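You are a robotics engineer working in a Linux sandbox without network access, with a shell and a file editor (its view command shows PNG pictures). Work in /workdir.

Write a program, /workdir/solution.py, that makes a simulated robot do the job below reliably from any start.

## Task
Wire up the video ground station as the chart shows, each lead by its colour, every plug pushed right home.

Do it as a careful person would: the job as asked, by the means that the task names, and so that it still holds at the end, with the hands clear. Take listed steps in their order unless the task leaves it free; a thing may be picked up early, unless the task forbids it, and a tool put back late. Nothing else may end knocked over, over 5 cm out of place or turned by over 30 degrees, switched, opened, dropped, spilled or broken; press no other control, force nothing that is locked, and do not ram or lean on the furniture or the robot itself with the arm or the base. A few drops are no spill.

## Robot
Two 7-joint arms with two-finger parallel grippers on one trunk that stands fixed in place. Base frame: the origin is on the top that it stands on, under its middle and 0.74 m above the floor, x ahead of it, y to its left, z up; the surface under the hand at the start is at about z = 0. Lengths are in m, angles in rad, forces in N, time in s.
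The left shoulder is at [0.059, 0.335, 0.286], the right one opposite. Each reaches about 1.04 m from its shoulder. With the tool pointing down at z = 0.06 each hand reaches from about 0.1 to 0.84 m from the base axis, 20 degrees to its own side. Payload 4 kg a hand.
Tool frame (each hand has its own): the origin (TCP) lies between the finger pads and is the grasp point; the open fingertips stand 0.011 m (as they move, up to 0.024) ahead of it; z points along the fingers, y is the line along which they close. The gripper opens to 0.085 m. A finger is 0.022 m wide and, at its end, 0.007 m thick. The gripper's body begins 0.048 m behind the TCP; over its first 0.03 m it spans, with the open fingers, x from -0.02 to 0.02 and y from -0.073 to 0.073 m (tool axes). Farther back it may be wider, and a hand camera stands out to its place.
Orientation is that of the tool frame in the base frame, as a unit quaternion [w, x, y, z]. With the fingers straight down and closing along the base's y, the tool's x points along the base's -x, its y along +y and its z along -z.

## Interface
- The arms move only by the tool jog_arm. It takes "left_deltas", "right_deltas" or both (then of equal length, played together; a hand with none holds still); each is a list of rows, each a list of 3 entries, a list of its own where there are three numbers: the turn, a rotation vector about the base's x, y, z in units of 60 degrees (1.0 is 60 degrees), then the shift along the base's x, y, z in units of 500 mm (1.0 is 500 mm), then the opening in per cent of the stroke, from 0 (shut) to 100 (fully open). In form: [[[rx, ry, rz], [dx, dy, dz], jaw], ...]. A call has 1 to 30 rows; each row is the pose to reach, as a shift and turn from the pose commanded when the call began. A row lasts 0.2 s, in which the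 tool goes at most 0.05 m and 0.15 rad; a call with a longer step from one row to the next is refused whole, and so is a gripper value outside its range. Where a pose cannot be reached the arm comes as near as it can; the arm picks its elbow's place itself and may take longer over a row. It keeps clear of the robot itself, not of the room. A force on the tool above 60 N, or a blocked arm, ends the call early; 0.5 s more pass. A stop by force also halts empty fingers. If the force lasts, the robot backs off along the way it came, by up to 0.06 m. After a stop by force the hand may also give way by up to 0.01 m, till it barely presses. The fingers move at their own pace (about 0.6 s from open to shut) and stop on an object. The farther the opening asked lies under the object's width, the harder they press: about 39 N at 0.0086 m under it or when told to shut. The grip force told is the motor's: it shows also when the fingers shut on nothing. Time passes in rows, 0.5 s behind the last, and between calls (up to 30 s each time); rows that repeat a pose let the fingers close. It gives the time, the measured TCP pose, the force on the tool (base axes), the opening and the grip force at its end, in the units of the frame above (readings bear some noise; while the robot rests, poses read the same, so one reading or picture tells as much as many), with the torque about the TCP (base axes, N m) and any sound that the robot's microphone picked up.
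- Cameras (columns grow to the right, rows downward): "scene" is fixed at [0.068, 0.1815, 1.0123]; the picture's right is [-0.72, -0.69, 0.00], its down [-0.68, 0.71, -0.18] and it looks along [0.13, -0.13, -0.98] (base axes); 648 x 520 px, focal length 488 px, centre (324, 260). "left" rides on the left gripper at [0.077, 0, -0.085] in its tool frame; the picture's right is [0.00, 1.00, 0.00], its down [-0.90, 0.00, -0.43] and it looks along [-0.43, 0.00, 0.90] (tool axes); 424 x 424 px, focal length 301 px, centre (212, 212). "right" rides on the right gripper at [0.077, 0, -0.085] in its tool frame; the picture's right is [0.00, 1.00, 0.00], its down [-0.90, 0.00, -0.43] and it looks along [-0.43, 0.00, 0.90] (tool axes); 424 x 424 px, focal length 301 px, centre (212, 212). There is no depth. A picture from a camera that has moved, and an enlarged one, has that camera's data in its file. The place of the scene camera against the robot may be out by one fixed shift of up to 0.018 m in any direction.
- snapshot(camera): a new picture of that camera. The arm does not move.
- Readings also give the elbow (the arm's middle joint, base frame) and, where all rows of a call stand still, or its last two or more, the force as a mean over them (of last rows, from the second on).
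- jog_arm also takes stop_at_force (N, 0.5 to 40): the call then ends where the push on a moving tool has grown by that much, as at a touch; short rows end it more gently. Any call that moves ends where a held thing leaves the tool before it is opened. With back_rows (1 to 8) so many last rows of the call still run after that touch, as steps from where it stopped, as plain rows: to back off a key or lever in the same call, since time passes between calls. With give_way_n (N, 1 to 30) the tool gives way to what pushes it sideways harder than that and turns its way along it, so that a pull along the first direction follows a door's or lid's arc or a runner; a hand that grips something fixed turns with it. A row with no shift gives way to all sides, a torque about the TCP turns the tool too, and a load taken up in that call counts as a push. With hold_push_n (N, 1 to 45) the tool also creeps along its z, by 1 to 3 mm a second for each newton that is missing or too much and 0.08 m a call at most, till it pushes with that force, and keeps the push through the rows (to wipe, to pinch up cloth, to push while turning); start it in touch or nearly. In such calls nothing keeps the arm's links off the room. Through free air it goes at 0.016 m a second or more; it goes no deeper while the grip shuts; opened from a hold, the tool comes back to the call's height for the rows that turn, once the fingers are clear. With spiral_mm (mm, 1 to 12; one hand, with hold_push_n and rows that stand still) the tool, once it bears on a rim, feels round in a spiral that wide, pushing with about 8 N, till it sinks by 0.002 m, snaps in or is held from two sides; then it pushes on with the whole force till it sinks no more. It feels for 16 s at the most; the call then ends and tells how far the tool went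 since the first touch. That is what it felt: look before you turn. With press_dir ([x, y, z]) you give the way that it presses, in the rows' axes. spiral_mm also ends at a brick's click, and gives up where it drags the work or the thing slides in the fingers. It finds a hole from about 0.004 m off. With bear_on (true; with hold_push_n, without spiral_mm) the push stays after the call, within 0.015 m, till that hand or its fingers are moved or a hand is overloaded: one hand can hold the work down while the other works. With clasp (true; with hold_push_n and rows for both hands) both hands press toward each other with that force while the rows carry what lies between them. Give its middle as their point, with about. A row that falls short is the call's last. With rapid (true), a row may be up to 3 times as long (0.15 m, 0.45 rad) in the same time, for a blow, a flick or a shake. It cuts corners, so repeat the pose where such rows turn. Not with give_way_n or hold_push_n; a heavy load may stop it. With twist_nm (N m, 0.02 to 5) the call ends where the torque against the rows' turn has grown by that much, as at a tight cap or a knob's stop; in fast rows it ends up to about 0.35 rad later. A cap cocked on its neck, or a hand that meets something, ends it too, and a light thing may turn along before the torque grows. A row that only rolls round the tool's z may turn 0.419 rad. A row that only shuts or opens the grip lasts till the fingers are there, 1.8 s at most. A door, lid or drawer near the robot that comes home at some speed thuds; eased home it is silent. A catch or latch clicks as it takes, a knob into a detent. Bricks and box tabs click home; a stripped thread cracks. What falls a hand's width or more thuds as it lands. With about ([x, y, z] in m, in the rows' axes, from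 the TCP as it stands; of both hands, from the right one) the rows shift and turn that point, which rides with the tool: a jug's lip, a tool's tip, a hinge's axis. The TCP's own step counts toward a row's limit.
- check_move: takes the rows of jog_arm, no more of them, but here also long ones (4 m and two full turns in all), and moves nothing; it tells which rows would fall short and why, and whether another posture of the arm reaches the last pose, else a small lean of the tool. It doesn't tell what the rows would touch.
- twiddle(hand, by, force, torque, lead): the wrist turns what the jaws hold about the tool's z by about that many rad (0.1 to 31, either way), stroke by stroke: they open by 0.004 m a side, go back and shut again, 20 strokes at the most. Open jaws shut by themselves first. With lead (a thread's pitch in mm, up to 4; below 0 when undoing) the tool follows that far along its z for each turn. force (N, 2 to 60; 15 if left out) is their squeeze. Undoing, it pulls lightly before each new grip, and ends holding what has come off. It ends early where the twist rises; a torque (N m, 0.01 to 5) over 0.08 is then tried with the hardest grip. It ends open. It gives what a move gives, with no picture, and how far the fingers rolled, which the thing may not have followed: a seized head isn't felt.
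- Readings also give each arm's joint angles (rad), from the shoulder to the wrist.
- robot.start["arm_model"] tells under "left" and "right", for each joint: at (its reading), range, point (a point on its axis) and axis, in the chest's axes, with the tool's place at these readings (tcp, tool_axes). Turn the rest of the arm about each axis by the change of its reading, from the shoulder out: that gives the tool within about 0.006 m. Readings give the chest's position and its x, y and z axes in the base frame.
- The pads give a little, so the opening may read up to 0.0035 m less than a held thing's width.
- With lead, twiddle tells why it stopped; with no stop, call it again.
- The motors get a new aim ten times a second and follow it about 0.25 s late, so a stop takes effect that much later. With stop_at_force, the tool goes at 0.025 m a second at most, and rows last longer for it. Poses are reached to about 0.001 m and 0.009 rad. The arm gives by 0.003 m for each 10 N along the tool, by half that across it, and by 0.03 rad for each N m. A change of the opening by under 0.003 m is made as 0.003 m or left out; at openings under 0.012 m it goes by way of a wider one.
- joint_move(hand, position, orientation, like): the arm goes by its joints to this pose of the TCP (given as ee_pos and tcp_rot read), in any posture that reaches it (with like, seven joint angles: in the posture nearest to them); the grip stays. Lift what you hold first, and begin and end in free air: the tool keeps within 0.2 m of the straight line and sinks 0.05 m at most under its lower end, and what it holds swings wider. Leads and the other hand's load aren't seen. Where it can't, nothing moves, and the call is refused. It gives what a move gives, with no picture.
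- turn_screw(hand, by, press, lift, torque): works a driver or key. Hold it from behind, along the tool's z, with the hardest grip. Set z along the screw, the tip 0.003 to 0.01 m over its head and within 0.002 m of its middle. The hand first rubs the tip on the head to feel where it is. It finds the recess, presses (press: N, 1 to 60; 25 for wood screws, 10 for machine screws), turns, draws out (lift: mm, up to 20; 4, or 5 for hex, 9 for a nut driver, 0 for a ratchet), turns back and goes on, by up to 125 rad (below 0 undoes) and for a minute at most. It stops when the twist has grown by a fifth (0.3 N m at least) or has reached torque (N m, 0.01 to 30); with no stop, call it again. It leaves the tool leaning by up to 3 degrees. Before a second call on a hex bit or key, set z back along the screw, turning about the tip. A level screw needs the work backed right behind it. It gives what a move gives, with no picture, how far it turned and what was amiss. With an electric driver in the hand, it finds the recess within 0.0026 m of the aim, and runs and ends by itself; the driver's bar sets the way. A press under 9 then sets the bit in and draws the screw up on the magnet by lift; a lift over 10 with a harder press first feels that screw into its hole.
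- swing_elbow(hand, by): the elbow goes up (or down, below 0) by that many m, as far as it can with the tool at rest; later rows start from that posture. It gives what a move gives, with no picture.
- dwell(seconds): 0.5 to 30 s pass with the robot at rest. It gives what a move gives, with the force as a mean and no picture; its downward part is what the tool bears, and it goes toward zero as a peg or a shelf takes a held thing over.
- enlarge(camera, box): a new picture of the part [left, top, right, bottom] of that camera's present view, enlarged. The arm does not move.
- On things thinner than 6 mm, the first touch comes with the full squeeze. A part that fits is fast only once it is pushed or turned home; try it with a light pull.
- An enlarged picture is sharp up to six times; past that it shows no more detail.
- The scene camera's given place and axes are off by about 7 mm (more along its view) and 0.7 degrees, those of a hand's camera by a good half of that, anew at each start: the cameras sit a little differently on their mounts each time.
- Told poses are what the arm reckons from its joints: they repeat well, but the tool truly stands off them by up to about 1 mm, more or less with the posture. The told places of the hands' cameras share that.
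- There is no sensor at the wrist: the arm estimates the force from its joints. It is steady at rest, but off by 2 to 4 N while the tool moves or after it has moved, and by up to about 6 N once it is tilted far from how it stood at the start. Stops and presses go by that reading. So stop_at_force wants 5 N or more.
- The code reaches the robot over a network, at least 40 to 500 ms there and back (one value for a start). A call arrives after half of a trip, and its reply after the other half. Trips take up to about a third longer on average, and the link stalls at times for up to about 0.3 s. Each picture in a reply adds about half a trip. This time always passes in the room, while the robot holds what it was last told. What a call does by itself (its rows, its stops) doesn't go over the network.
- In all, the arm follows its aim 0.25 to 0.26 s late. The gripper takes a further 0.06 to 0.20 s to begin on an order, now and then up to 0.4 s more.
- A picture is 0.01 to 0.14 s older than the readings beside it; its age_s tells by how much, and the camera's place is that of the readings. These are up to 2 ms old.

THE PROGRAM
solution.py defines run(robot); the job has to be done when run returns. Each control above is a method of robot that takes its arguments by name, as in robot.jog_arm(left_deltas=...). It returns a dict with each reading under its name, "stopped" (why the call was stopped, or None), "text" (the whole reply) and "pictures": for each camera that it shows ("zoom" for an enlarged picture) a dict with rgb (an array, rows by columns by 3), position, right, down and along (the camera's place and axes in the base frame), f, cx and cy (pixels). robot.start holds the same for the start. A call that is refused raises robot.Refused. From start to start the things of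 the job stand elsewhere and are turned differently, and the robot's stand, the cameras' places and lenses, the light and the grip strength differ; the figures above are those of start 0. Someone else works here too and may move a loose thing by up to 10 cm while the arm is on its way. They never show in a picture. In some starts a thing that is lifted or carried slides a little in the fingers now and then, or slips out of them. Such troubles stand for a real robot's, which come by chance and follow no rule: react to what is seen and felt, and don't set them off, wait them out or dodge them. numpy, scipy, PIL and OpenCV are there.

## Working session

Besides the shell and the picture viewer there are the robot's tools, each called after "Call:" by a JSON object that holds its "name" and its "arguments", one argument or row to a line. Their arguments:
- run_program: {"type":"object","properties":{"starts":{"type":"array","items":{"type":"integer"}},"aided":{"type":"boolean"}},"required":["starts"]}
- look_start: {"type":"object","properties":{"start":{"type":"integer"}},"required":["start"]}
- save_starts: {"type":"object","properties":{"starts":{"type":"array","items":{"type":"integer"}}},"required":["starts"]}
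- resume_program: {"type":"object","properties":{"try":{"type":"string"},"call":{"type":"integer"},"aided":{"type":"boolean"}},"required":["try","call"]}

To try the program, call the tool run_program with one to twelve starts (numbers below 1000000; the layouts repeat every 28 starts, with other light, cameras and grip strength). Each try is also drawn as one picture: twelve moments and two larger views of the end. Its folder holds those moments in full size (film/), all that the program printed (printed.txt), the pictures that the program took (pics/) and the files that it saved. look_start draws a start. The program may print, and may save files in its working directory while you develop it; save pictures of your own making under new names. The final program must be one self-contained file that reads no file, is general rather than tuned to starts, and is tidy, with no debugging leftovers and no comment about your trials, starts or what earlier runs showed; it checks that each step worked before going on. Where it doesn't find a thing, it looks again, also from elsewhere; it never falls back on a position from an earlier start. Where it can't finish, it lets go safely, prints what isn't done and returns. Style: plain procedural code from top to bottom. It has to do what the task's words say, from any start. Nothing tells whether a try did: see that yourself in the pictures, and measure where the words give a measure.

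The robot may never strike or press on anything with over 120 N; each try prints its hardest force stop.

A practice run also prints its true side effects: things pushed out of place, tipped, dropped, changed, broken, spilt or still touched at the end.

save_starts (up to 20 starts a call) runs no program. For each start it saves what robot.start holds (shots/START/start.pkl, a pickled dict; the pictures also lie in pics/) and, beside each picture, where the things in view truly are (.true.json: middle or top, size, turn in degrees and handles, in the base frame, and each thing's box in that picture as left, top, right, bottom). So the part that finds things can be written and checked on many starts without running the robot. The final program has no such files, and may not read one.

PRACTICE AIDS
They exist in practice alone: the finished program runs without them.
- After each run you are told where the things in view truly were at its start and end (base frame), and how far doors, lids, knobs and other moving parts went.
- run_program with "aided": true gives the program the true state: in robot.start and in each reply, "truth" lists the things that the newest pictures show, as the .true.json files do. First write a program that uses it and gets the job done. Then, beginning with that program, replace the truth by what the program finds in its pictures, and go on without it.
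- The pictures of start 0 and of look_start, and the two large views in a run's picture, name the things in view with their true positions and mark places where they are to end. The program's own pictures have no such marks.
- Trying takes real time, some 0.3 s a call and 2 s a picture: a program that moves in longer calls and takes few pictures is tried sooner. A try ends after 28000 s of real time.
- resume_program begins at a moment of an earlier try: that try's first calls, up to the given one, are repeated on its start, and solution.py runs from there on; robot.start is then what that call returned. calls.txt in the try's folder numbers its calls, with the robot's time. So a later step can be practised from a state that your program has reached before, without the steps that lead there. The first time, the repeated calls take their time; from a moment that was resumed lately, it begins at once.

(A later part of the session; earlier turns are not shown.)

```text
false 011_start4 green 0.61 [-0.158  0.175  0.006]
false 011_start4 green 0.61 [-0.152  0.131  0.006]
false 011_start4 green 0.51 [-0.177  0.176  0.006]
false 011_start4 green 0.48 [-0.219  0.2    0.006]
false 011_start4 red 0.64 [-0.059 -0.07   0.006]
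false 011_start4 red 0.62 [-0.056 -0.112  0.006]
false 011_start4 red 0.54 [-0.077 -0.118  0.006]
false 011_start4 red 0.53 [-0.078 -0.068  0.006]
false 011_start4 orange 0.56 [-0.096 -0.028  0.006]
false 011_start4 orange 0.56 [-0.125  0.001  0.006]
false 011_start4 orange 0.48 [-0.198 -0.11   0.006]
false 011_start4 orange 0.47 [-0.222 -0.08   0.006]
false 011_start4 white 0.81 [ 0.117 -0.147  0.006]
false 011_start4 white 0.44 [ 0.124 -0.138  0.006]
false 011_start4 yellow 0.68 [-0.081 -0.158  0.006]
false 011_start4 yellow 0.63 [-0.171 -0.113  0.006]
false 011_start4 yellow 0.63 [-0.114 -0.194  0.006]
false 011_start4 yellow 0.59 [-0.143 -0.113  0.006]
false 011_start4 red 0.65 [-0.06  -0.071  0.006]
false 011_start4 red 0.61 [-0.06  -0.114  0.006]
false 011_start4 red 0.59 [-0.156 -0.023  0.006]
false 011_start4 red 0.57 [-0.084 -0.068  0.006]
false 011_start4 orange 0.64 [-0.096 -0.03   0.006]
false 011_start4 orange 0.62 [-0.146 -0.011  0.006]
false 011_start4 orange 0.56 [-0.191 -0.02   0.006]
false 011_start4 orange 0.54 [-0.123 -0.08   0.006]
false 011_start4 orange 0.53 [-0.222 -0.081  0.006]
false 011_start4 white 0.73 [ 0.102 -0.319  0.006]
false 011_start4 white 0.45 [ 0.087 -0.322  0.006]
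false 011_start4 yellow 0.69 [-0.084 -0.156  0.006]
false 011_start4 yellow 0.67 [-0.147 -0.114  0.006]
false 011_start4 yellow 0.67 [-0.101 -0.198  0.006]
false 011_start4 yellow 0.66 [-0.125 -0.123  0.006]
false 011_start67 green 0.6 [-0.109  0.178  0.006]
false 011_start67 green 0.59 [-0.094  0.139  0.006]
false 011_start67 green 0.5 [-0.14   0.173  0.006]
false 011_start67 green 0.46 [-0.182  0.184  0.006]
false 011_start67 white 0.55 [-0.081  0.289  0.006]
false 011_start67 white 0.52 [-0.056  0.253  0.006]
false 011_start67 white 0.45 [-0.072  0.236  0.006]
false 011_start67 white 0.43 [-0.169  0.211  0.006]
false 011_start67 green 0.61 [-0.093  0.138  0.006]
false 011_start67 green 0.59 [-0.111  0.176  0.006]
false 011_start67 green 0.56 [-0.142  0.171  0.006]
false 011_start67 green 0.5 [-0.22   0.187  0.006]
false 011_start67 red 0.65 [-0.068 -0.151  0.006]
false 011_start67 red 0.58 [-0.087 -0.189  0.006]
false 011_start67 red 0.55 [-0.11  -0.183  0.006]
false 011_start67 red 0.53 [-0.197 -0.198  0.006]
false 011_start67 orange 0.65 [-0.065  0.03   0.006]
false 011_start67 orange 0.65 [-0.054 -0.016  0.006]
false 011_start67 orange 0.57 [-0.13   0.051  0.006]
false 011_start67 orange 0.56 [-0.087  0.033  0.006]
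false 011_start67 white 0.77 [ 0.112 -0.147  0.006]
false 011_start67 white 0.48 [-0.064  0.245  0.006]
false 011_start67 white 0.47 [-0.147  0.183  0.006]
false 011_start67 white 0.47 [ 0.123 -0.139  0.006]
false 011_start67 white 0.46 [-0.169  0.207  0.006]
false 011_start67 yellow 0.61 [-0.12  -0.196  0.006]
false 011_start67 yellow 0.53 [-0.143 -0.196  0.006]
false 011_start67 yellow 0.44 [-0.164 -0.204  0.006]
false 011_start67 yellow 0.43 [-0.093 -0.207  0.006]
false 011_start67 red 0.66 [-0.069 -0.152  0.006]
false 011_start67 red 0.62 [-0.088 -0.191  0.006]
false 011_start67 red 0.57 [-0.09  -0.137  0.006]
false 011_start67 red 0.56 [-0.14  -0.057  0.006]
false 011_start67 orange 0.66 [-0.067 -0.02   0.006]
false 011_start67 orange 0.66 [-0.167 -0.044  0.006]
false 011_start67 orange 0.63 [-0.125 -0.047  0.006]
false 011_start67 orange 0.63 [-0.188 -0.023  0.006]
false 011_start67 orange 0.58 [-0.103 -0.039  0.006]
false 011_start67 white 0.59 [ 0.099 -0.313  0.006]
false 011_start67 yellow 0.68 [-0.06  -0.261  0.006]
false 011_start67 yellow 0.67 [-0.075 -0.246  0.006]
false 011_start67 yellow 0.67 [-0.091 -0.216  0.006]
false 011_start67 yellow 0.65 [-0.085 -0.299  0.006]
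178 [[   0.592  -10.036   -8.03  -155.   ]
 [   0.791   -3.693   -1.414   -8.73 ]
 [   0.987    0.505    0.545    0.875]
 [   1.       2.972    3.249    7.75 ]
 [   1.       3.778    4.154   19.   ]] 1.3097507953643799 1
```

View /workdir/v/a.png

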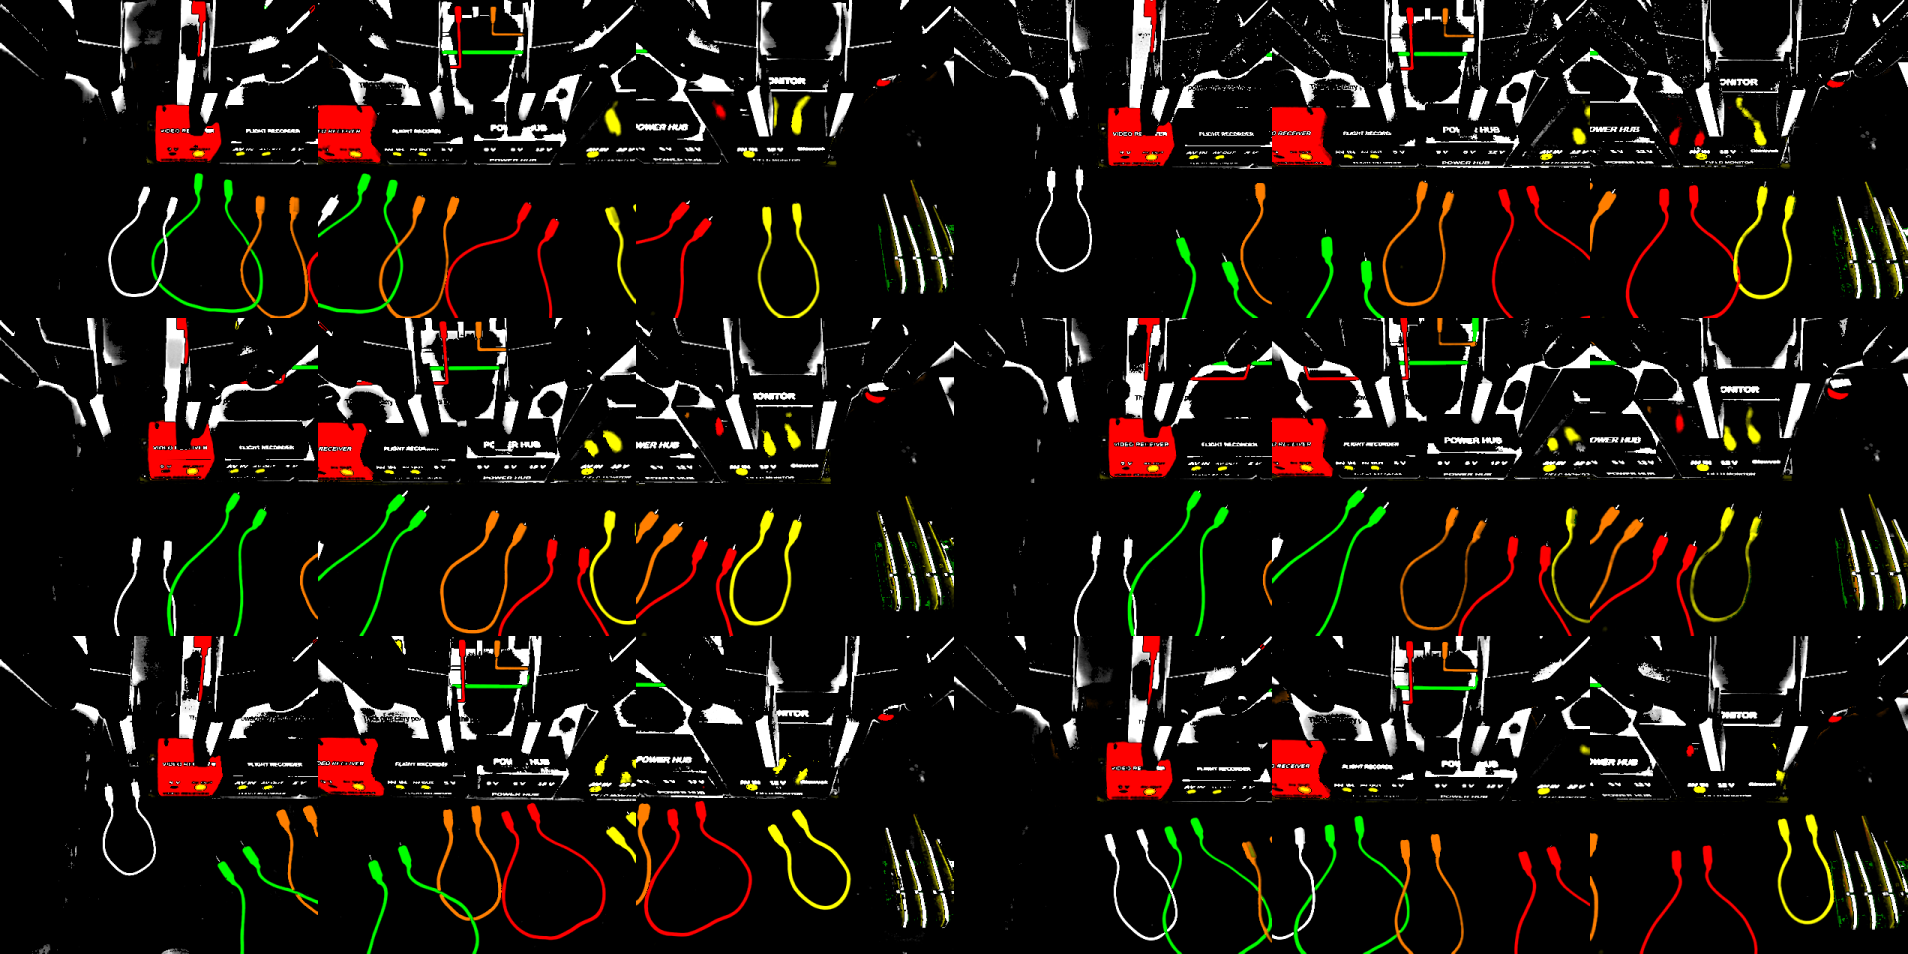

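```bash
cd /workdir; cat src/a_head.py src/b_plan.py src/c_move.py
```

```text
"""Wire up the video ground station: ten plugs, each found, picked up and pushed home.

A tool pose is [x, y, z, yaw, tilt, roll] in the base frame. With all angles zero the fingers point
down and the hand camera is on the robot's side; tilt swings the fingertips forward, roll to the left.
The station frame lies on the table under the socket faces, x into the sockets and y to the left.
"""
import itertools

import cv2
import numpy as np
from scipy.optimize import least_squares
from scipy.spatial.transform import Rotation

HANDS = ("left", "right")
UP = np.array([0.0, 0.0, 1.0])

# The sockets from left to right, and the two that the chart joins with each lead.
SOCKET_NAMES = ("receiver 9 V", "receiver AV OUT", "recorder AV IN", "recorder AV OUT", "recorder 5 V",
                "hub 9 V", "hub 5 V", "hub 12 V", "monitor AV IN", "monitor 12 V")
SOCKETS = np.array([[0.0, y, 0.048] for y in
                    (0.282, 0.238, 0.168, 0.125, 0.082, 0.013, -0.030, -0.073, -0.160, -0.205)])
VIDEO_SOCKETS = (1, 2, 3, 8)
WIRING = {"green": (3, 8), "red": (0, 5), "orange": (7, 9), "white": (4, 6), "yellow": (1, 2)}

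# Each lead against the table: the logarithms of red over green, green over blue and (scaled) of the brightness;
# and a mix of red, green and blue in which its edges stand out.
LEAD_TINTS = {"green": (-0.95, 0.25, 0.1), "red": (0.72, -0.19, 0.27), "orange": (0.3, 0.45, 0.33),
              "white": (-0.23, -0.24, 0.4), "yellow": (-0.17, 0.7, 0.33)}
LEAD_CONTRASTS = {"green": (-1, 1, 0), "red": (1, -1, 0), "orange": (1, -0.1, -0.9), "white": (-0.6, 0, 1),
                  "yellow": (0.3, 0.7, -1)}
CONE = (0.0045, 0.003)

# Keep-out boxes as x, y and z ranges: round the station in its frame, round the robot in the base frame.
STATION_BOXES = np.array([
    [[0.000, 0.075], [0.211, 0.309], [0.0, 0.086]],     # receiver
    [[0.000, 0.075], [0.056, 0.194], [0.0, 0.086]],     # recorder
    [[0.000, 0.075], [-0.099, 0.039], [0.0, 0.097]],    # hub
    [[0.000, 0.055], [-0.293, -0.117], [0.0, 0.200]],   # monitor
    [[-0.008, 0.085], [-0.315, 0.330], [0.0, 0.014]],   # board
    [[0.040, 0.076], [0.205, 0.311], [0.0, 0.167]],     # antennas
    [[0.130, 0.300], [-0.300, 0.330], [0.0, 0.270]],    # chart
    [[-0.210, 0.300], [-0.800, -0.372], [0.0, 0.055]],  # the work next door
    [[0.280, 1.000], [-2.000, 2.000], [-1.0, 2.000]],   # back wall
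    [[-2.000, 2.000], [0.450, 1.000], [-1.0, 2.000]]])  # side wall
ROBOT_BOXES = np.array([
    [[-0.10, 0.07], [-0.06, 0.06], [0.0, 0.11]],        # foot of the mast
    [[-0.06, 0.025], [-0.025, 0.025], [0.0, 1.10]],     # mast
    [[0.00, 0.11], [0.28, 0.385], [0.0, 0.30]],         # arm bases
    [[0.00, 0.11], [-0.385, -0.28], [0.0, 0.30]]])

# The hand as balls (x, y, z, radius) in the tool frame: fingers, knuckles, body, camera and wrist.
HAND_BALLS = np.array(
    [[x, s * y, z, r] for s in (-1, 1) for x, y, z, r in
     [(0, 0.016, 0.013, 0.009), (0, 0.022, -0.005, 0.013), (0, 0.035, -0.025, 0.017), (0, 0.047, -0.05, 0.02),
      (0, 0.035, -0.075, 0.022), (-0.043, 0.012, -0.093, 0.014), (-0.043, 0.012, -0.11, 0.014),
      (0.082, 0.008, -0.1, 0.022), (0.058, 0.027, -0.15, 0.024)]]
    + [[0, 0, -0.11, 0.039], [0, 0, -0.14, 0.039], [0, 0, -0.18, 0.045], [0, 0, -0.23, 0.047]])
CAMERA_IN_TOOL = np.array([0.077, 0.0, -0.085])
FINGERTIP = 0.0235
OPEN, SHUT = 35, 0
HOME = np.array([0.5, 0.2, -0.3, 1.6, 0.1, 1.35, 2.3])
PARKED = np.array([0.0, 0.0, 0.0, 0.6, 0.0, 1.7, 2.8])


class Trouble(Exception):
    """A step did not work out."""


# ---------------------------------------------------------------- geometry

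def turn(axis, angle):
    """Rotation matrices about x, y or z."""
    vector = np.asarray(angle, float)[..., None] * np.eye(3)["xyz".index(axis)]
    return Rotation.from_rotvec(vector.reshape(-1, 3)).as_matrix().reshape(vector.shape[:-1] + (3, 3))


def tool_axes(pose):
    pose = np.asarray(pose)
    return turn("z", pose[..., 3]) @ turn("x", pose[..., 5]) @ turn("y", np.pi - pose[..., 4])


def wrap(angle):
    return (angle + np.pi) % (2 * np.pi) - np.pi


def moved(pose, shift):
    return np.r_[pose[:3] + shift, pose[3:]]


def to_base(station, points):
    """Station-frame points in the base frame; a station is [x, y, z, yaw]."""
    return np.asarray(points) @ turn("z", station[3]).T + station[:3]


def to_station(station, points):
    return (np.asarray(points) - station[:3]) @ turn("z", station[3])


def box_distance(points, boxes):
    """Distance from each point to the nearest box, negative inside it."""
    outside = np.abs(points[..., None, :] - boxes.mean(2)) - (boxes[..., 1] - boxes[..., 0]) / 2
    return (np.linalg.norm(np.maximum(outside, 0), axis=-1) + np.minimum(outside.max(-1), 0)).min(-1)


def free_space(job, points):
    return np.minimum(box_distance(to_station(job["station"], points), STATION_BOXES),
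                      box_distance(points, ROBOT_BOXES))


def aim(target, distance, ahead, yaw, tilt, roll=0.0):
    """The pose whose camera sees the target at this distance, by the angle 'ahead' in front of the tool's z."""
    angles = np.array([yaw, tilt, roll])
    in_tool = CAMERA_IN_TOOL + distance * np.array([-np.sin(ahead), 0, np.cos(ahead)])
    return np.r_[target - tool_axes(np.r_[0, 0, 0, angles]) @ in_tool, angles]


# ---------------------------------------------------------------- arm model and planning

def forward(job, hand, joints):
    """For rows of joint angles: TCP, tool axes, and a point and the direction of each joint's axis."""
    model = job["model"][hand]
    rotation = np.tile(np.eye(3), (len(joints), 1, 1))
    shift = np.tile(job["chest"], (len(joints), 1))
    points, axes = [], []
    for point, axis, angle in zip(np.array(model["point"]), np.array(model["axis"]), (joints - model["at"]).T):
        points.append(rotation @ point + shift)
        axes.append(rotation @ axis)
        rotation = rotation @ Rotation.from_rotvec(np.outer(angle, axis / np.linalg.norm(axis))).as_matrix()
        shift = points[-1] - rotation @ point
    return (rotation @ model["tcp"] + shift, rotation @ np.transpose(model["tool_axes"]),
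            np.stack(points, 1), np.stack(axes, 1))


def step_towards(job, hand, joints, poses):
    """The smallest change of the joints toward the poses, as the arm's controller makes it, and the error before."""
    tcp, axes, points, directions = forward(job, hand, joints)
    jacobian = np.concatenate([np.cross(directions, tcp[:, None] - points), directions], 2)
    spin = Rotation.from_matrix(tool_axes(poses) @ axes.transpose(0, 2, 1)).as_rotvec()
    error = np.hstack([poses[:, :3] - tcp, spin])
    normal = jacobian.transpose(0, 2, 1) @ jacobian + 1e-5 * np.eye(6)
    change = (jacobian @ np.linalg.solve(normal, error[..., None]))[..., 0]
    change /= np.maximum(1, np.abs(change).max(1, keepdims=True) / 0.4)
    return joints + change, np.linalg.norm(error, axis=1)


def strain(job, hand, joints, leeway=0.0):
    """How near each posture is to a joint limit or an obstacle: 0 is easy, 1 or more is not allowed."""
    tcp, axes, points, _ = forward(job, hand, joints)
    shoulder, elbow, wrist = points[:, 1], points[:, 3], points[:, 5]
    links = [shoulder + (elbow - shoulder) * k for k in (0.4, 0.6, 0.8, 1.0)]
    links += [elbow + (wrist - elbow) * k for k in (0.25, 0.5, 0.75, 1.0)]
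    links = np.stack(links, 1)
    balls = tcp[:, None] + HAND_BALLS[:, :3] @ axes.transpose(0, 2, 1)
    hand_gap = (free_space(job, balls) - HAND_BALLS[:, 3]).min(1) - leeway
    link_gap = free_space(job, links).min(1) - 0.055
    table_gap = (balls[..., 2] - HAND_BALLS[:, 3])[:, HAND_BALLS[:, 2] < 0].min(1)
    limits = np.array(job["model"][hand]["range"])
    margin = np.minimum(joints - limits[:, 0], limits[:, 1] - joints).min(1)
    margin = np.minimum(margin, joints[:, 3] - 0.25)
    return np.max([(0.012 - hand_gap) / 0.01, (0.05 - link_gap) / 0.04, (0.012 - table_gap) / 0.01,
                   (0.3 - margin) / 0.21, np.zeros(len(joints))], 0)


def path_strain(job, hand, joints, paths):
    """The worst strain when the arm, from these postures, follows these paths of poses."""
    worst = strain(job, hand, joints, 0.018)
    for leg in range(1, paths.shape[1]):
        way = paths[:, leg] - paths[:, leg - 1]
        count = int(max(np.abs(way[:, :3]).max() / 0.025, np.abs(way[:, 3:]).max() / 0.12)) + 1
        for k in range(1, count + 1):
            live = np.flatnonzero(worst < 1)
            if not len(live):
                return worst
            poses = paths[live, leg - 1] + way[live] * k / count
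            joints = joints.copy()
            for _ in range(2):
                joints[live], error = step_towards(job, hand, joints[live], poses)
            worst[live] = np.max([worst[live], strain(job, hand, joints[live]), error > 0.03], 0)
    return worst


def swing_strain(job, hand, start, ends):
    """The worst strain on the straight way in joint space, with the fingers well above the table."""
    worst = np.zeros(len(ends))
    for k in np.linspace(0.05, 0.95, 19):
        joints = start + (ends - start) * k
        low = forward(job, hand, joints)[0][:, 2] < 0.09
        worst = np.max([worst, strain(job, hand, joints, min(0.016, 0.08 * k)), low], 0)
    return worst


def postures(job, hand, poses):
    """Joint angles that reach the poses with the elbow in various places, and the pose that each belongs to."""
    side = 1 if hand == "right" else -1
    leans = np.array([-1.3, -0.8, -0.35, 0.1, 0.6, 1.2])
    which = np.repeat(np.arange(len(poses)), len(leans))
    lean = np.tile(leans, len(poses)) * side
    shoulder = job["chest"] + job["model"][hand]["point"][1]
    wrist = (poses[:, :3] - 0.309 * tool_axes(poses)[..., 2] - shoulder)[which]
    heading = np.arctan2(wrist[:, 1], wrist[:, 0])
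    joints = np.tile([0.0, 0.45, 0.0, 1.7, 0.0, 1.0, 0.0], (len(which), 1))
    joints[:, 0], joints[:, 2] = side * (heading + lean), side * lean
    joints[:, 6] = np.pi + side * (poses[which, 3] - heading)
    for _ in range(16):
        joints, error = step_towards(job, hand, joints, poses[which])
    return wrap(joints[error < 0.002]), which[error < 0.002]


def plan(job, paths, costs, hands=HANDS):
    """The cheapest way to follow one of the paths: (index of the path, hand, postures to swing through)."""
    paths, costs = np.array(paths), np.array(costs, float)
    best, best_cost = None, np.inf
    for hand in hands:
        joints, which = postures(job, hand, paths[:, 0])
        if not len(which):
            continue
        worst = path_strain(job, hand, joints, paths[which])
        joints, which, worst = joints[worst < 1], which[worst < 1], worst[worst < 1]
        if not len(which):
            continue
        now = job["joints"][hand]
        direct = swing_strain(job, hand, now, joints) < 1
        by_home = (swing_strain(job, hand, HOME, joints) < 1) & (swing_strain(job, hand, now, HOME[None]) < 1)
        cost = costs[which] + worst ** 2 + 0.03 * np.abs(joints - now).sum(1) + 0.15 * (hand != job["hand"])
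        cost += np.where(direct, 0, np.where(by_home, 0.2, np.inf))
        k = cost.argmin()
        if cost[k] < best_cost:
            best, best_cost = (which[k], hand, [joints[k]] if direct[k] else [HOME, joints[k]]), cost[k]
    return best


# ---------------------------------------------------------------- moving

def note(job, reply):
    """Keep the readings of a reply."""
    job["reply"] = reply
    job["joints"] = {hand: np.array(reply[hand + "_joint angles"]) for hand in HANDS}
    return reply


def reading(job, name):
    return np.array(job["reply"][job["hand"] + "_" + name])


def measured(job):
    """The working hand's measured pose, with its yaw taken near the commanded one."""
    axes = Rotation.from_quat(np.roll(reading(job, "tcp_rot"), -1)).as_matrix() @ turn("y", np.pi)
    yaw, roll, pitch = Rotation.from_matrix(axes).as_euler("ZXY")
    return np.r_[reading(job, "ee_pos"), job["pose"][3] + wrap(yaw - job["pose"][3]), -pitch, roll]


def move(job, *poses, jaw=None, step=0.04, **options):
    """Take the working hand through the poses; returns the last reply, also where a touch ends the move."""
    job["jaw"] = job["jaw"] if jaw is None else jaw
    rows, last = [], job["pose"]
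    for pose in poses:
        way = pose - last
        count = int(max(np.linalg.norm(way[:3]) / step, np.abs(way[3:]).sum() / 0.11)) + 1
        rows += [last + way * k / count for k in range(1, count + 1)]
        last = pose
    for first in range(0, len(rows), 26):
        start, part = job["pose"], np.array(rows[first:first + 26])
        spins = Rotation.from_matrix(tool_axes(part) @ tool_axes(start).T).as_rotvec() / np.radians(60)
        deltas = [[spin.tolist(), shift.tolist(), job["jaw"]] for spin, shift in zip(spins, (part - start)[:, :3] / 0.5)]
        reply = note(job, job["robot"].jog_arm(**{job["hand"] + "_deltas": deltas}, **options))
        job["pose"] = part[-1]
        if reply["stopped"]:
            job["pose"] = measured(job)
            break
    return reply


def travel(job, *poses, **options):
    """A move through free air, which has to arrive."""
    reply = move(job, *poses, **options)
    if reply["stopped"] or np.linalg.norm(measured(job)[:3] - poses[-1][:3]) > 0.008:
        raise Trouble(reply["stopped"] or "the hand fell short of its goal")


def swing(job, goal):
    """Take the working arm to a posture along a straight line in joint space."""
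    hand = job["hand"]
    start = job["joints"][hand]
    count = int(np.abs(goal - start)[:6].max() / 1.0) + 1
    for k in range(1, count + 1):
        joints = start + (goal - start) * k / count
        tcp, axes, _, _ = forward(job, hand, joints[None])
        quaternion = np.roll(Rotation.from_matrix(axes[0]).as_quat(), 1)
        reply = note(job, job["robot"].joint_move(hand=hand, position=tcp[0].tolist(),
                                                  orientation=quaternion.tolist(), like=joints.tolist()))
        job["pose"] = measured(job)
        if reply["stopped"]:
            raise Trouble(reply["stopped"])


def park(job):
    """Fold the working arm up, out of the other's way."""
    hand = job["hand"]
    now = job["joints"][hand]
    goal = PARKED.copy()
    goal[6] = np.round(now[6] / PARKED[6]) * PARKED[6]
    if swing_strain(job, hand, now, goal[None])[0] >= 1:
        swing(job, HOME)
        goal = PARKED
    swing(job, goal)


def begin_path(job, paths, costs, hands=HANDS):
    """Bring a hand to the first pose of the best path that it can follow; returns that path's index, or None."""
    found = plan(job, paths, costs, hands)
    if found is None:
        return None
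    index, hand, stops = found
    if hand != job["hand"]:
        park(job)
        job["hand"] = hand
    for joints in stops:
        swing(job, joints)
    job["pose"] = np.array(paths[index][0])
    job["pose"] = measured(job)
    job["station"] = job["stations"].get(hand, job["station"])
    return index
```

```bash
cd /workdir; cat src/d_cam.py src/e_plug.py
```

```text
# ---------------------------------------------------------------- pictures

def remount(picture, error):
    """The picture as a view, with the camera's place corrected by the error of its mount."""
    axes = np.column_stack([picture["right"], picture["down"], picture["along"]])
    return {"rgb": picture["rgb"], "f": picture["f"], "centre": np.array([picture["cx"], picture["cy"]]),
            "position": picture["position"] + axes @ error[:3],
            "axes": axes @ Rotation.from_rotvec(error[3:6]).as_matrix()}


def project(view, points):
    local = (np.asarray(points) - view["position"]) @ view["axes"]
    return view["centre"] + view["f"] * local[..., :2] / np.maximum(local[..., 2:], 1e-3)


def sample(view, image, points, outside=0):
    """An image's values where a two-dimensional array of points appears in the view."""
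    pixels = (project(view, points) - 0.5).astype(np.float32)
    return cv2.remap(image, pixels[..., 0], pixels[..., 1], cv2.INTER_LINEAR, borderValue=outside)


def grid(origin, across, down, columns, rows):
    return origin + np.arange(columns)[:, None] * across + np.arange(rows)[:, None, None] * down


def raw_picture(job):
    return job["robot"].snapshot(camera=job["hand"])["pictures"][job["hand"]]


def look(job):
    return remount(raw_picture(job), job["mounts"][job["hand"]])


def look_closely(job, point, radius):
    """An enlarged view of what lies within the radius round the point."""
    pose = measured(job)
    local = (point - pose[:3]) @ tool_axes(pose)
    camera = job["cameras"][job["hand"]]
    size = camera["rgb"].shape[0]
    half = np.clip(camera["f"] * radius / np.linalg.norm(local - camera["position"]), size / 12, size / 2)
    centre = np.clip(project(camera, local), half, size - half)
    box = [int(value) for value in np.r_[centre - half, centre - half + int(2 * half)]]
    box[2:] = [box[0] + int(2 * half), box[1] + int(2 * half)]
    picture = job["robot"].enlarge(camera=job["hand"], box=box)["pictures"]["zoom"]
    return remount(picture, job["mounts"][job["hand"]])


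# ---------------------------------------------------------------- the station

def socket_match(view, station, index, reach):
    """Where a socket appears near its expected place, and how well it matches."""
    pitch = 0.0003
    half = 36 if index in VIDEO_SOCKETS else 18
    radius = np.hypot(*np.mgrid[-half:half + 1, -half:half + 1]) * pitch
    side = half + int(reach / pitch)
    corner = SOCKETS[index] + np.array([0, 1, 1]) * side * pitch
    face = grid(corner, np.array([0, -pitch, 0]), np.array([0, 0, -pitch]), 2 * side + 1, 2 * side + 1)
    patch = sample(view, view["rgb"].astype(np.float32), to_base(station, face))
    if index in VIDEO_SOCKETS:
        image, shape = patch[..., 1] - patch[..., 2], (radius < 0.008) & (radius > 0.0025)
    else:
        image, shape = patch.mean(2), np.abs(radius - 0.0036) < 0.0005
    scores = cv2.matchTemplate(image, cv2.GaussianBlur(shape.astype(np.float32), (0, 0), 2), cv2.TM_CCOEFF_NORMED)
    _, score, _, (column, row) = cv2.minMaxLoc(scores)
    inside = 0 < min(row, column) and max(row, column) < len(scores) - 1
    return project(view, to_base(station, face[row + half, column + half])), score * inside


def socket_sightings(view, station, reach):
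    """(socket, pixel) for each socket that is plainly seen."""
    sightings = []
    for index, pixel in enumerate(project(view, to_base(station, SOCKETS))):
        if np.all(np.abs(pixel - view["centre"]) < view["centre"] - 15):
            pixel, score = socket_match(view, station, index, reach)
            if score > (0.8 if index in VIDEO_SOCKETS else 0.62):
                sightings.append((index, pixel))
    return sightings


def guess_station(view):
    """The station pose that puts its four yellow video sockets on yellow spots of the view."""
    rgb = view["rgb"].astype(np.float32)
    yellow = np.minimum(rgb[..., 0], rgb[..., 1]) - rgb[..., 2]
    spots = np.sqrt(np.maximum(cv2.GaussianBlur(yellow, (0, 0), 2.5) - cv2.GaussianBlur(yellow, (0, 0), 8), 0))
    origins = grid(np.array([0.26, -0.15, 0.0]), np.array([0.002, 0, 0]), np.array([0, 0.002, 0]), 150, 200)
    guesses = []
    for yaw in np.arange(-0.2, 0.201, 0.01):
        score = sum(sample(view, spots, origins + turn("z", yaw) @ SOCKETS[index]) for index in VIDEO_SOCKETS)
        guesses.append((score.max(), np.r_[origins[np.unravel_index(score.argmax(), score.shape)], yaw]))
    guesses.sort(key=lambda guess: -guess[0])
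    return max((station for _, station in guesses[:12]), key=lambda station: len(socket_sightings(view, station, 0.005)))


def adjust(pictures, station, reach):
    """Fit the camera's mount and the station's pose to the sockets in the pictures; also how many fit."""
    values = np.r_[np.zeros(6), station]
    for reach in (reach, 0.004):
        seen = [socket_sightings(remount(picture, values), values[6:], reach) for picture in pictures]

        def residuals(values):
            sockets = to_base(values[6:], SOCKETS)
            errors = [project(remount(picture, values), sockets[index]) - pixel
                      for picture, sightings in zip(pictures, seen) for index, pixel in sightings]
            priors = np.r_[values[:3] / 0.012, values[3:6] / 0.02, values[8] / 0.001, (values[6:] - station) / 0.1]
            return np.concatenate([priors] + errors)

        fit = least_squares(residuals, values, loss="soft_l1", f_scale=0.5, x_scale=0.001)
        values = fit.x
    return values[:6], values[6:], int((np.linalg.norm(fit.fun[11:].reshape(-1, 2), axis=1) < 1.2).sum())


def find_station(job):
    """Look ahead from above the table's near edge until the row of sockets is recognised."""
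    for y in (0.1, -0.05, 0.2):
        paths = [[aim(np.array([0.41, y, 0.05]), 0.44, 0.38, 0.0, tilt)] for tilt in (0.35, 0.25, 0.15)]
        if begin_path(job, paths, [0, 0.3, 0.6]) is None:
            continue
        picture = raw_picture(job)
        _, station, count = adjust([picture], guess_station(remount(picture, np.zeros(6))), 0.006)
        if count >= 4:
            job["station"] = station
            return
    raise Trouble("the ground station was not found")


def calibrate(job, hand):
    """Measure the station and the camera's mount with this hand, from several directions."""
    station, pictures = job["station"], []
    side = 1 if hand == "left" else -1
    for y, yaw, distance in ((0.15, 0.0, 0.24), (0.05, 0.65, 0.27), (0.05, -0.6, 0.27), (-0.1, 0.0, 0.26),
                             (0.1, 0.3, 0.3), (0.0, -0.3, 0.3), (0.2, 0.0, 0.34)):
        options = list(itertools.product((0.35, 0.2, 0.05), (0.0, -0.06 * side, -0.12 * side)))
        paths = [[aim(to_base(station, [0, y + aside, 0.048]), distance, 0.38, station[3] + yaw, tilt)]
                 for tilt, aside in options]
        if begin_path(job, paths, [2 * (0.35 - tilt) + 4 * abs(aside) for tilt, aside in options], [hand]) is not None:
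            pictures.append(raw_picture(job))
        if len(pictures) >= 4:
            mount, fitted, count = adjust(pictures, station, 0.012)
            if count >= 14:
                job["mounts"][hand], job["stations"][hand], job["station"] = mount, fitted, fitted
                pose = measured(job)
                camera = remount(pictures[-1], mount)
                camera["position"] = (camera["position"] - pose[:3]) @ tool_axes(pose)
                camera["axes"] = tool_axes(pose).T @ camera["axes"]
                job["cameras"][hand] = camera
                return
    raise Trouble("the " + hand + " camera could not make out the sockets")


def set_up(job):
    """Park the left arm, find the station and calibrate both hands on it."""
    rows = [[[0, 0, 0], [0, 0, 0], OPEN]]
    note(job, job["robot"].jog_arm(left_deltas=rows, right_deltas=rows))
    park(job)
    job["hand"] = "right"
    find_station(job)
    for hand in ("right", "left"):
        calibrate(job, hand)


def new_job(robot):
    job = {"robot": robot, "model": robot.start["arm_model"], "chest": np.array(robot.start["chest position"]),
           "hand": "left", "pose": np.zeros(6), "jaw": OPEN, "mounts": {}, "cameras": {}, "stations": {},
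           "station": np.array([0.36, 0.1, 0.0, 0.0]), "seated": {}}
    note(job, robot.start)
    return job


# ---------------------------------------------------------------- plugs
# A plug is (centre of its body, axes), with x along the pin.

def plug_at(centre, yaw):
    return np.array(centre, float), turn("z", yaw)


def heading(plug):
    """The plug's yaw, and its pitch with nose up above zero."""
    along = plug[1][:, 0]
    return np.arctan2(along[1], along[0]), np.arcsin(along[2])


def on_plug(plug, points):
    return plug[0] + np.asarray(points) @ plug[1].T


def hidden(job, view, points):
    """Whether the station, the room or the robot's foot stands between the camera and each point."""
    towards = view["position"] - points
    towards /= towards[..., 2:]
    return np.any([free_space(job, points + towards * rise) < 0.001 for rise in (0, 0.007, 0.04, 0.075, 0.15, 0.19)], 0)


def table_colour(job, view):
    """The mean colour of the bare table in front of the station."""
    points = to_base(job["station"], grid(np.array([-0.25, -0.3, 0]), np.array([0.004, 0, 0]), np.array([0, 0.004, 0]), 58, 170))
    colours = sample(view, view["rgb"], points).reshape(-1, 3)
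    return np.median(colours[colours.min(1) > 15], 0)


def lead_maps(view):
    """For each lead, an image that is near 1 where it has that lead's colour and near 0 on the table."""
    logs = np.log(cv2.GaussianBlur(view["rgb"].astype(np.float32), (0, 0), 0.6) + 4) - np.log(view["table"] + 4).astype(np.float32)
    light = np.log(view["rgb"].max(2).astype(np.float32) + 4)
    small = cv2.resize(view["rgb"].max(2), None, fx=0.25, fy=0.25, interpolation=cv2.INTER_AREA)
    window = 2 * int(view["f"] / 60) + 1
    light -= np.log(cv2.resize(cv2.medianBlur(small, window), light.shape[::-1]).astype(np.float32) + 4)
    tint = np.dstack([logs[..., 0] - logs[..., 1], logs[..., 1] - logs[..., 2], 0.7 * np.maximum(light, 0)])
    tints = np.array(list(LEAD_TINTS.values()), np.float32)
    lengths = np.linalg.norm(tints, axis=1)
    share = tint @ tints.T / lengths
    best = (share == share.max(2, keepdims=True)) & (share > 0.8 * np.linalg.norm(tint, axis=2, keepdims=True))
    maps = np.clip((share / lengths - 0.2) / 0.4, 0, 1) * best * (view["rgb"].max(2, keepdims=True) > 45)
    return {colour: np.ascontiguousarray(maps[..., k]) for k, colour in enumerate(LEAD_TINTS)}


def plug_kernel(yaw, pitch):
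    """Weights that give 1 on a plug's outline from above and far less on a cable or a broad patch."""
    y, x = np.mgrid[-0.033:0.0331:pitch, -0.033:0.0331:pitch]
    along, across = x * np.cos(yaw) + y * np.sin(yaw), np.abs(y * np.cos(yaw) - x * np.sin(yaw))
    parts = (((np.abs(along) < 0.013) & (across < 0.0055), 0.8),
             ((np.abs(along + 0.021) < 0.005) & (across < 0.0025), 0.2),
             ((np.abs(along + 0.004) < 0.02) & (np.abs(across - 0.013) < 0.003), -0.7),
             ((np.abs(along - 0.025) < 0.005) & (across < 0.006), -0.25),
             ((np.abs(along + 0.023) < 0.003) & (np.abs(across - 0.008) < 0.002), -0.1))
    return sum(part * weight / part.sum() for part, weight in parts).astype(np.float32)


def spot_plugs(job, view, colour, centre, half):
    """(score, plug) for whatever looks like a loose plug of this colour in a square of the table, best first."""
    pitch = 0.0015
    size = int(2 * half / pitch)
    points = grid(np.r_[centre[:2] - half, 0.007], np.array([pitch, 0, 0]), np.array([0, pitch, 0]), size, size)
    image = sample(view, lead_maps(view)[colour], points)
    image[image > 0] *= ~hidden(job, view, points[image > 0])
    yaws = np.linspace(-np.pi, np.pi, 32, endpoint=False)
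    scores = np.array([cv2.filter2D(image, -1, plug_kernel(yaw, pitch), borderType=cv2.BORDER_CONSTANT) for yaw in yaws])
    best, found = scores.max(0), []
    while best.max() > 0.42 and len(found) < 6:
        row, column = np.unravel_index(best.argmax(), best.shape)
        plug = plug_at(np.r_[points[row, column, :2], 0.006], yaws[scores[:, row, column].argmax()])
        found.append((best.max(), plug))
        best[np.linalg.norm((points - plug[0]) @ plug[1] / [0.028, 0.011, 1], axis=2) < 1] = 0
    return found


def plug_shape():
    """Points on the rounded body and on the cone behind it, in the plug's frame."""
    ball = np.array([p for p in itertools.product((0, 0.5, 1), repeat=3) if max(p) == 1])
    ball = 0.002 * ball / np.linalg.norm(ball, axis=1, keepdims=True)
    body = np.vstack([(ball + [0.012, 0.004, 0.004]) * signs for signs in itertools.product((-1, 1), repeat=3)])
    angles = np.linspace(0, 2 * np.pi, 24, endpoint=False)
    cone = np.vstack([np.column_stack([np.full(24, x), radius * np.cos(angles), radius * np.sin(angles)])
                      for x, radius in ((-0.014, CONE[0]), (-0.023, CONE[1]))])
    return body, cone


def outline(view, plug):
    """Points of the plug (in its frame) that lie on its outline in the view, and the outward directions there."""
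    scale = view["f"] / np.linalg.norm(plug[0] - view["position"])
    hulls, points, normals = [], [], []
    for part in plug_shape():
        pixels = project(view, on_plug(plug, part)).astype(np.float32)
        order = cv2.convexHull(pixels, returnPoints=False)[:, 0]
        order = np.r_[order, order[0]]
        hulls.append(pixels[order[:-1]])
        sides = np.diff(pixels[order], axis=0)
        run = np.r_[0, np.cumsum(np.linalg.norm(sides, axis=1))]
        places = np.arange(0, run[-1], 0.0008 * scale)
        side = sides[np.searchsorted(run, places, "right") - 1]
        points.append(np.column_stack([np.interp(places, run, values) for values in part[order].T]))
        normals.append(side[:, ::-1] * [1, -1] / np.linalg.norm(side, axis=1, keepdims=True))
    points, normals = np.vstack(points), np.vstack(normals)
    beyond = project(view, on_plug(plug, points)) + normals * 0.0008 * scale
    keep = np.all([[cv2.pointPolygonTest(hull, pixel, False) < 0 for pixel in beyond.tolist()] for hull in hulls], 0)
    for x, radius in ((-0.026, 0.0032), (0.018, 0.0036)):
        keep &= np.linalg.norm(beyond - project(view, on_plug(plug, [x, 0, 0])), axis=1) > radius * scale
    return points[keep], normals[keep], scale


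def find_edges(view, image, plug, reach):
    """Along the outline's normals, where the image falls off most steeply, and how much to trust each place."""
    points, normals, scale = outline(view, plug)
    steps = np.arange(-reach, reach + 1e-6, 0.00005)
    rays = project(view, on_plug(plug, points))[:, None] + normals[:, None] * steps[:, None] * scale
    pixels = (rays - 0.5).astype(np.float32)
    profiles = cv2.remap(image, pixels[..., 0], pixels[..., 1], cv2.INTER_LINEAR, borderMode=cv2.BORDER_REPLICATE)
    fall = -np.gradient(cv2.GaussianBlur(profiles, (0, 1), 3), axis=1)
    best = (fall * np.exp(-0.5 * (steps / reach) ** 2)).argmax(1)
    strength = fall[np.arange(len(best)), best]
    trust = np.clip(strength / (0.4 * np.percentile(strength, 75) + 1e-6), 0, 1) * (np.abs(steps[best]) < 0.9 * reach)
    return points, normals / scale, rays[np.arange(len(best)), best], trust


def fit_plug(views, colour, guess, spread, reach=0.004):
    """Fit the plug's outline to the views. The spread tells how far it may shift and turn (in its own axes)
    from the guess. Gives the plug and, for each view, the share of its outline that was found."""
    images = [(view["rgb"] / view["table"] @ LEAD_CONTRASTS[colour]).astype(np.float32) for view in views]
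    spread = np.r_[spread, np.full(2 * len(views), 0.0004 if len(views) > 1 else 1e-6)]

    def placed(values):
        change = values * spread
        return on_plug(guess, change[:3]), guess[1] @ Rotation.from_rotvec(change[3:6]).as_matrix()

    def misses(values):
        plug, nudges = placed(values), (values * spread)[6:].reshape(-1, 2)
        return [((project(view, on_plug(plug, points) + view["axes"][:, :2] @ nudge) - pixels) * normals).sum(1)
                for view, nudge, (points, normals, pixels, _) in zip(views, nudges, edges)]

    values = np.zeros(len(spread))
    for reach in (reach, 0.7 * reach, 0.002, 0.0012, 0.001):
        edges = [find_edges(view, image, placed(values), reach) for view, image in zip(views, images)]
        trust = np.concatenate([edge[3] for edge in edges])
        for _ in range(4):
            miss = np.concatenate(misses(values))
            slopes = np.column_stack([np.concatenate(misses(values + step)) - miss for step in 0.01 * np.eye(len(values))]) / 0.01
            weighted = slopes.T * trust / (1 + (miss / (0.2 * reach)) ** 2) / 0.0005 ** 2
            values = values - np.linalg.solve(weighted @ slopes + np.eye(len(values)), weighted @ miss + values)
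    return placed(values), [np.mean((np.abs(miss) < 0.0004) & (edge[3] > 0.5)) for miss, edge in zip(misses(values), edges)]
```

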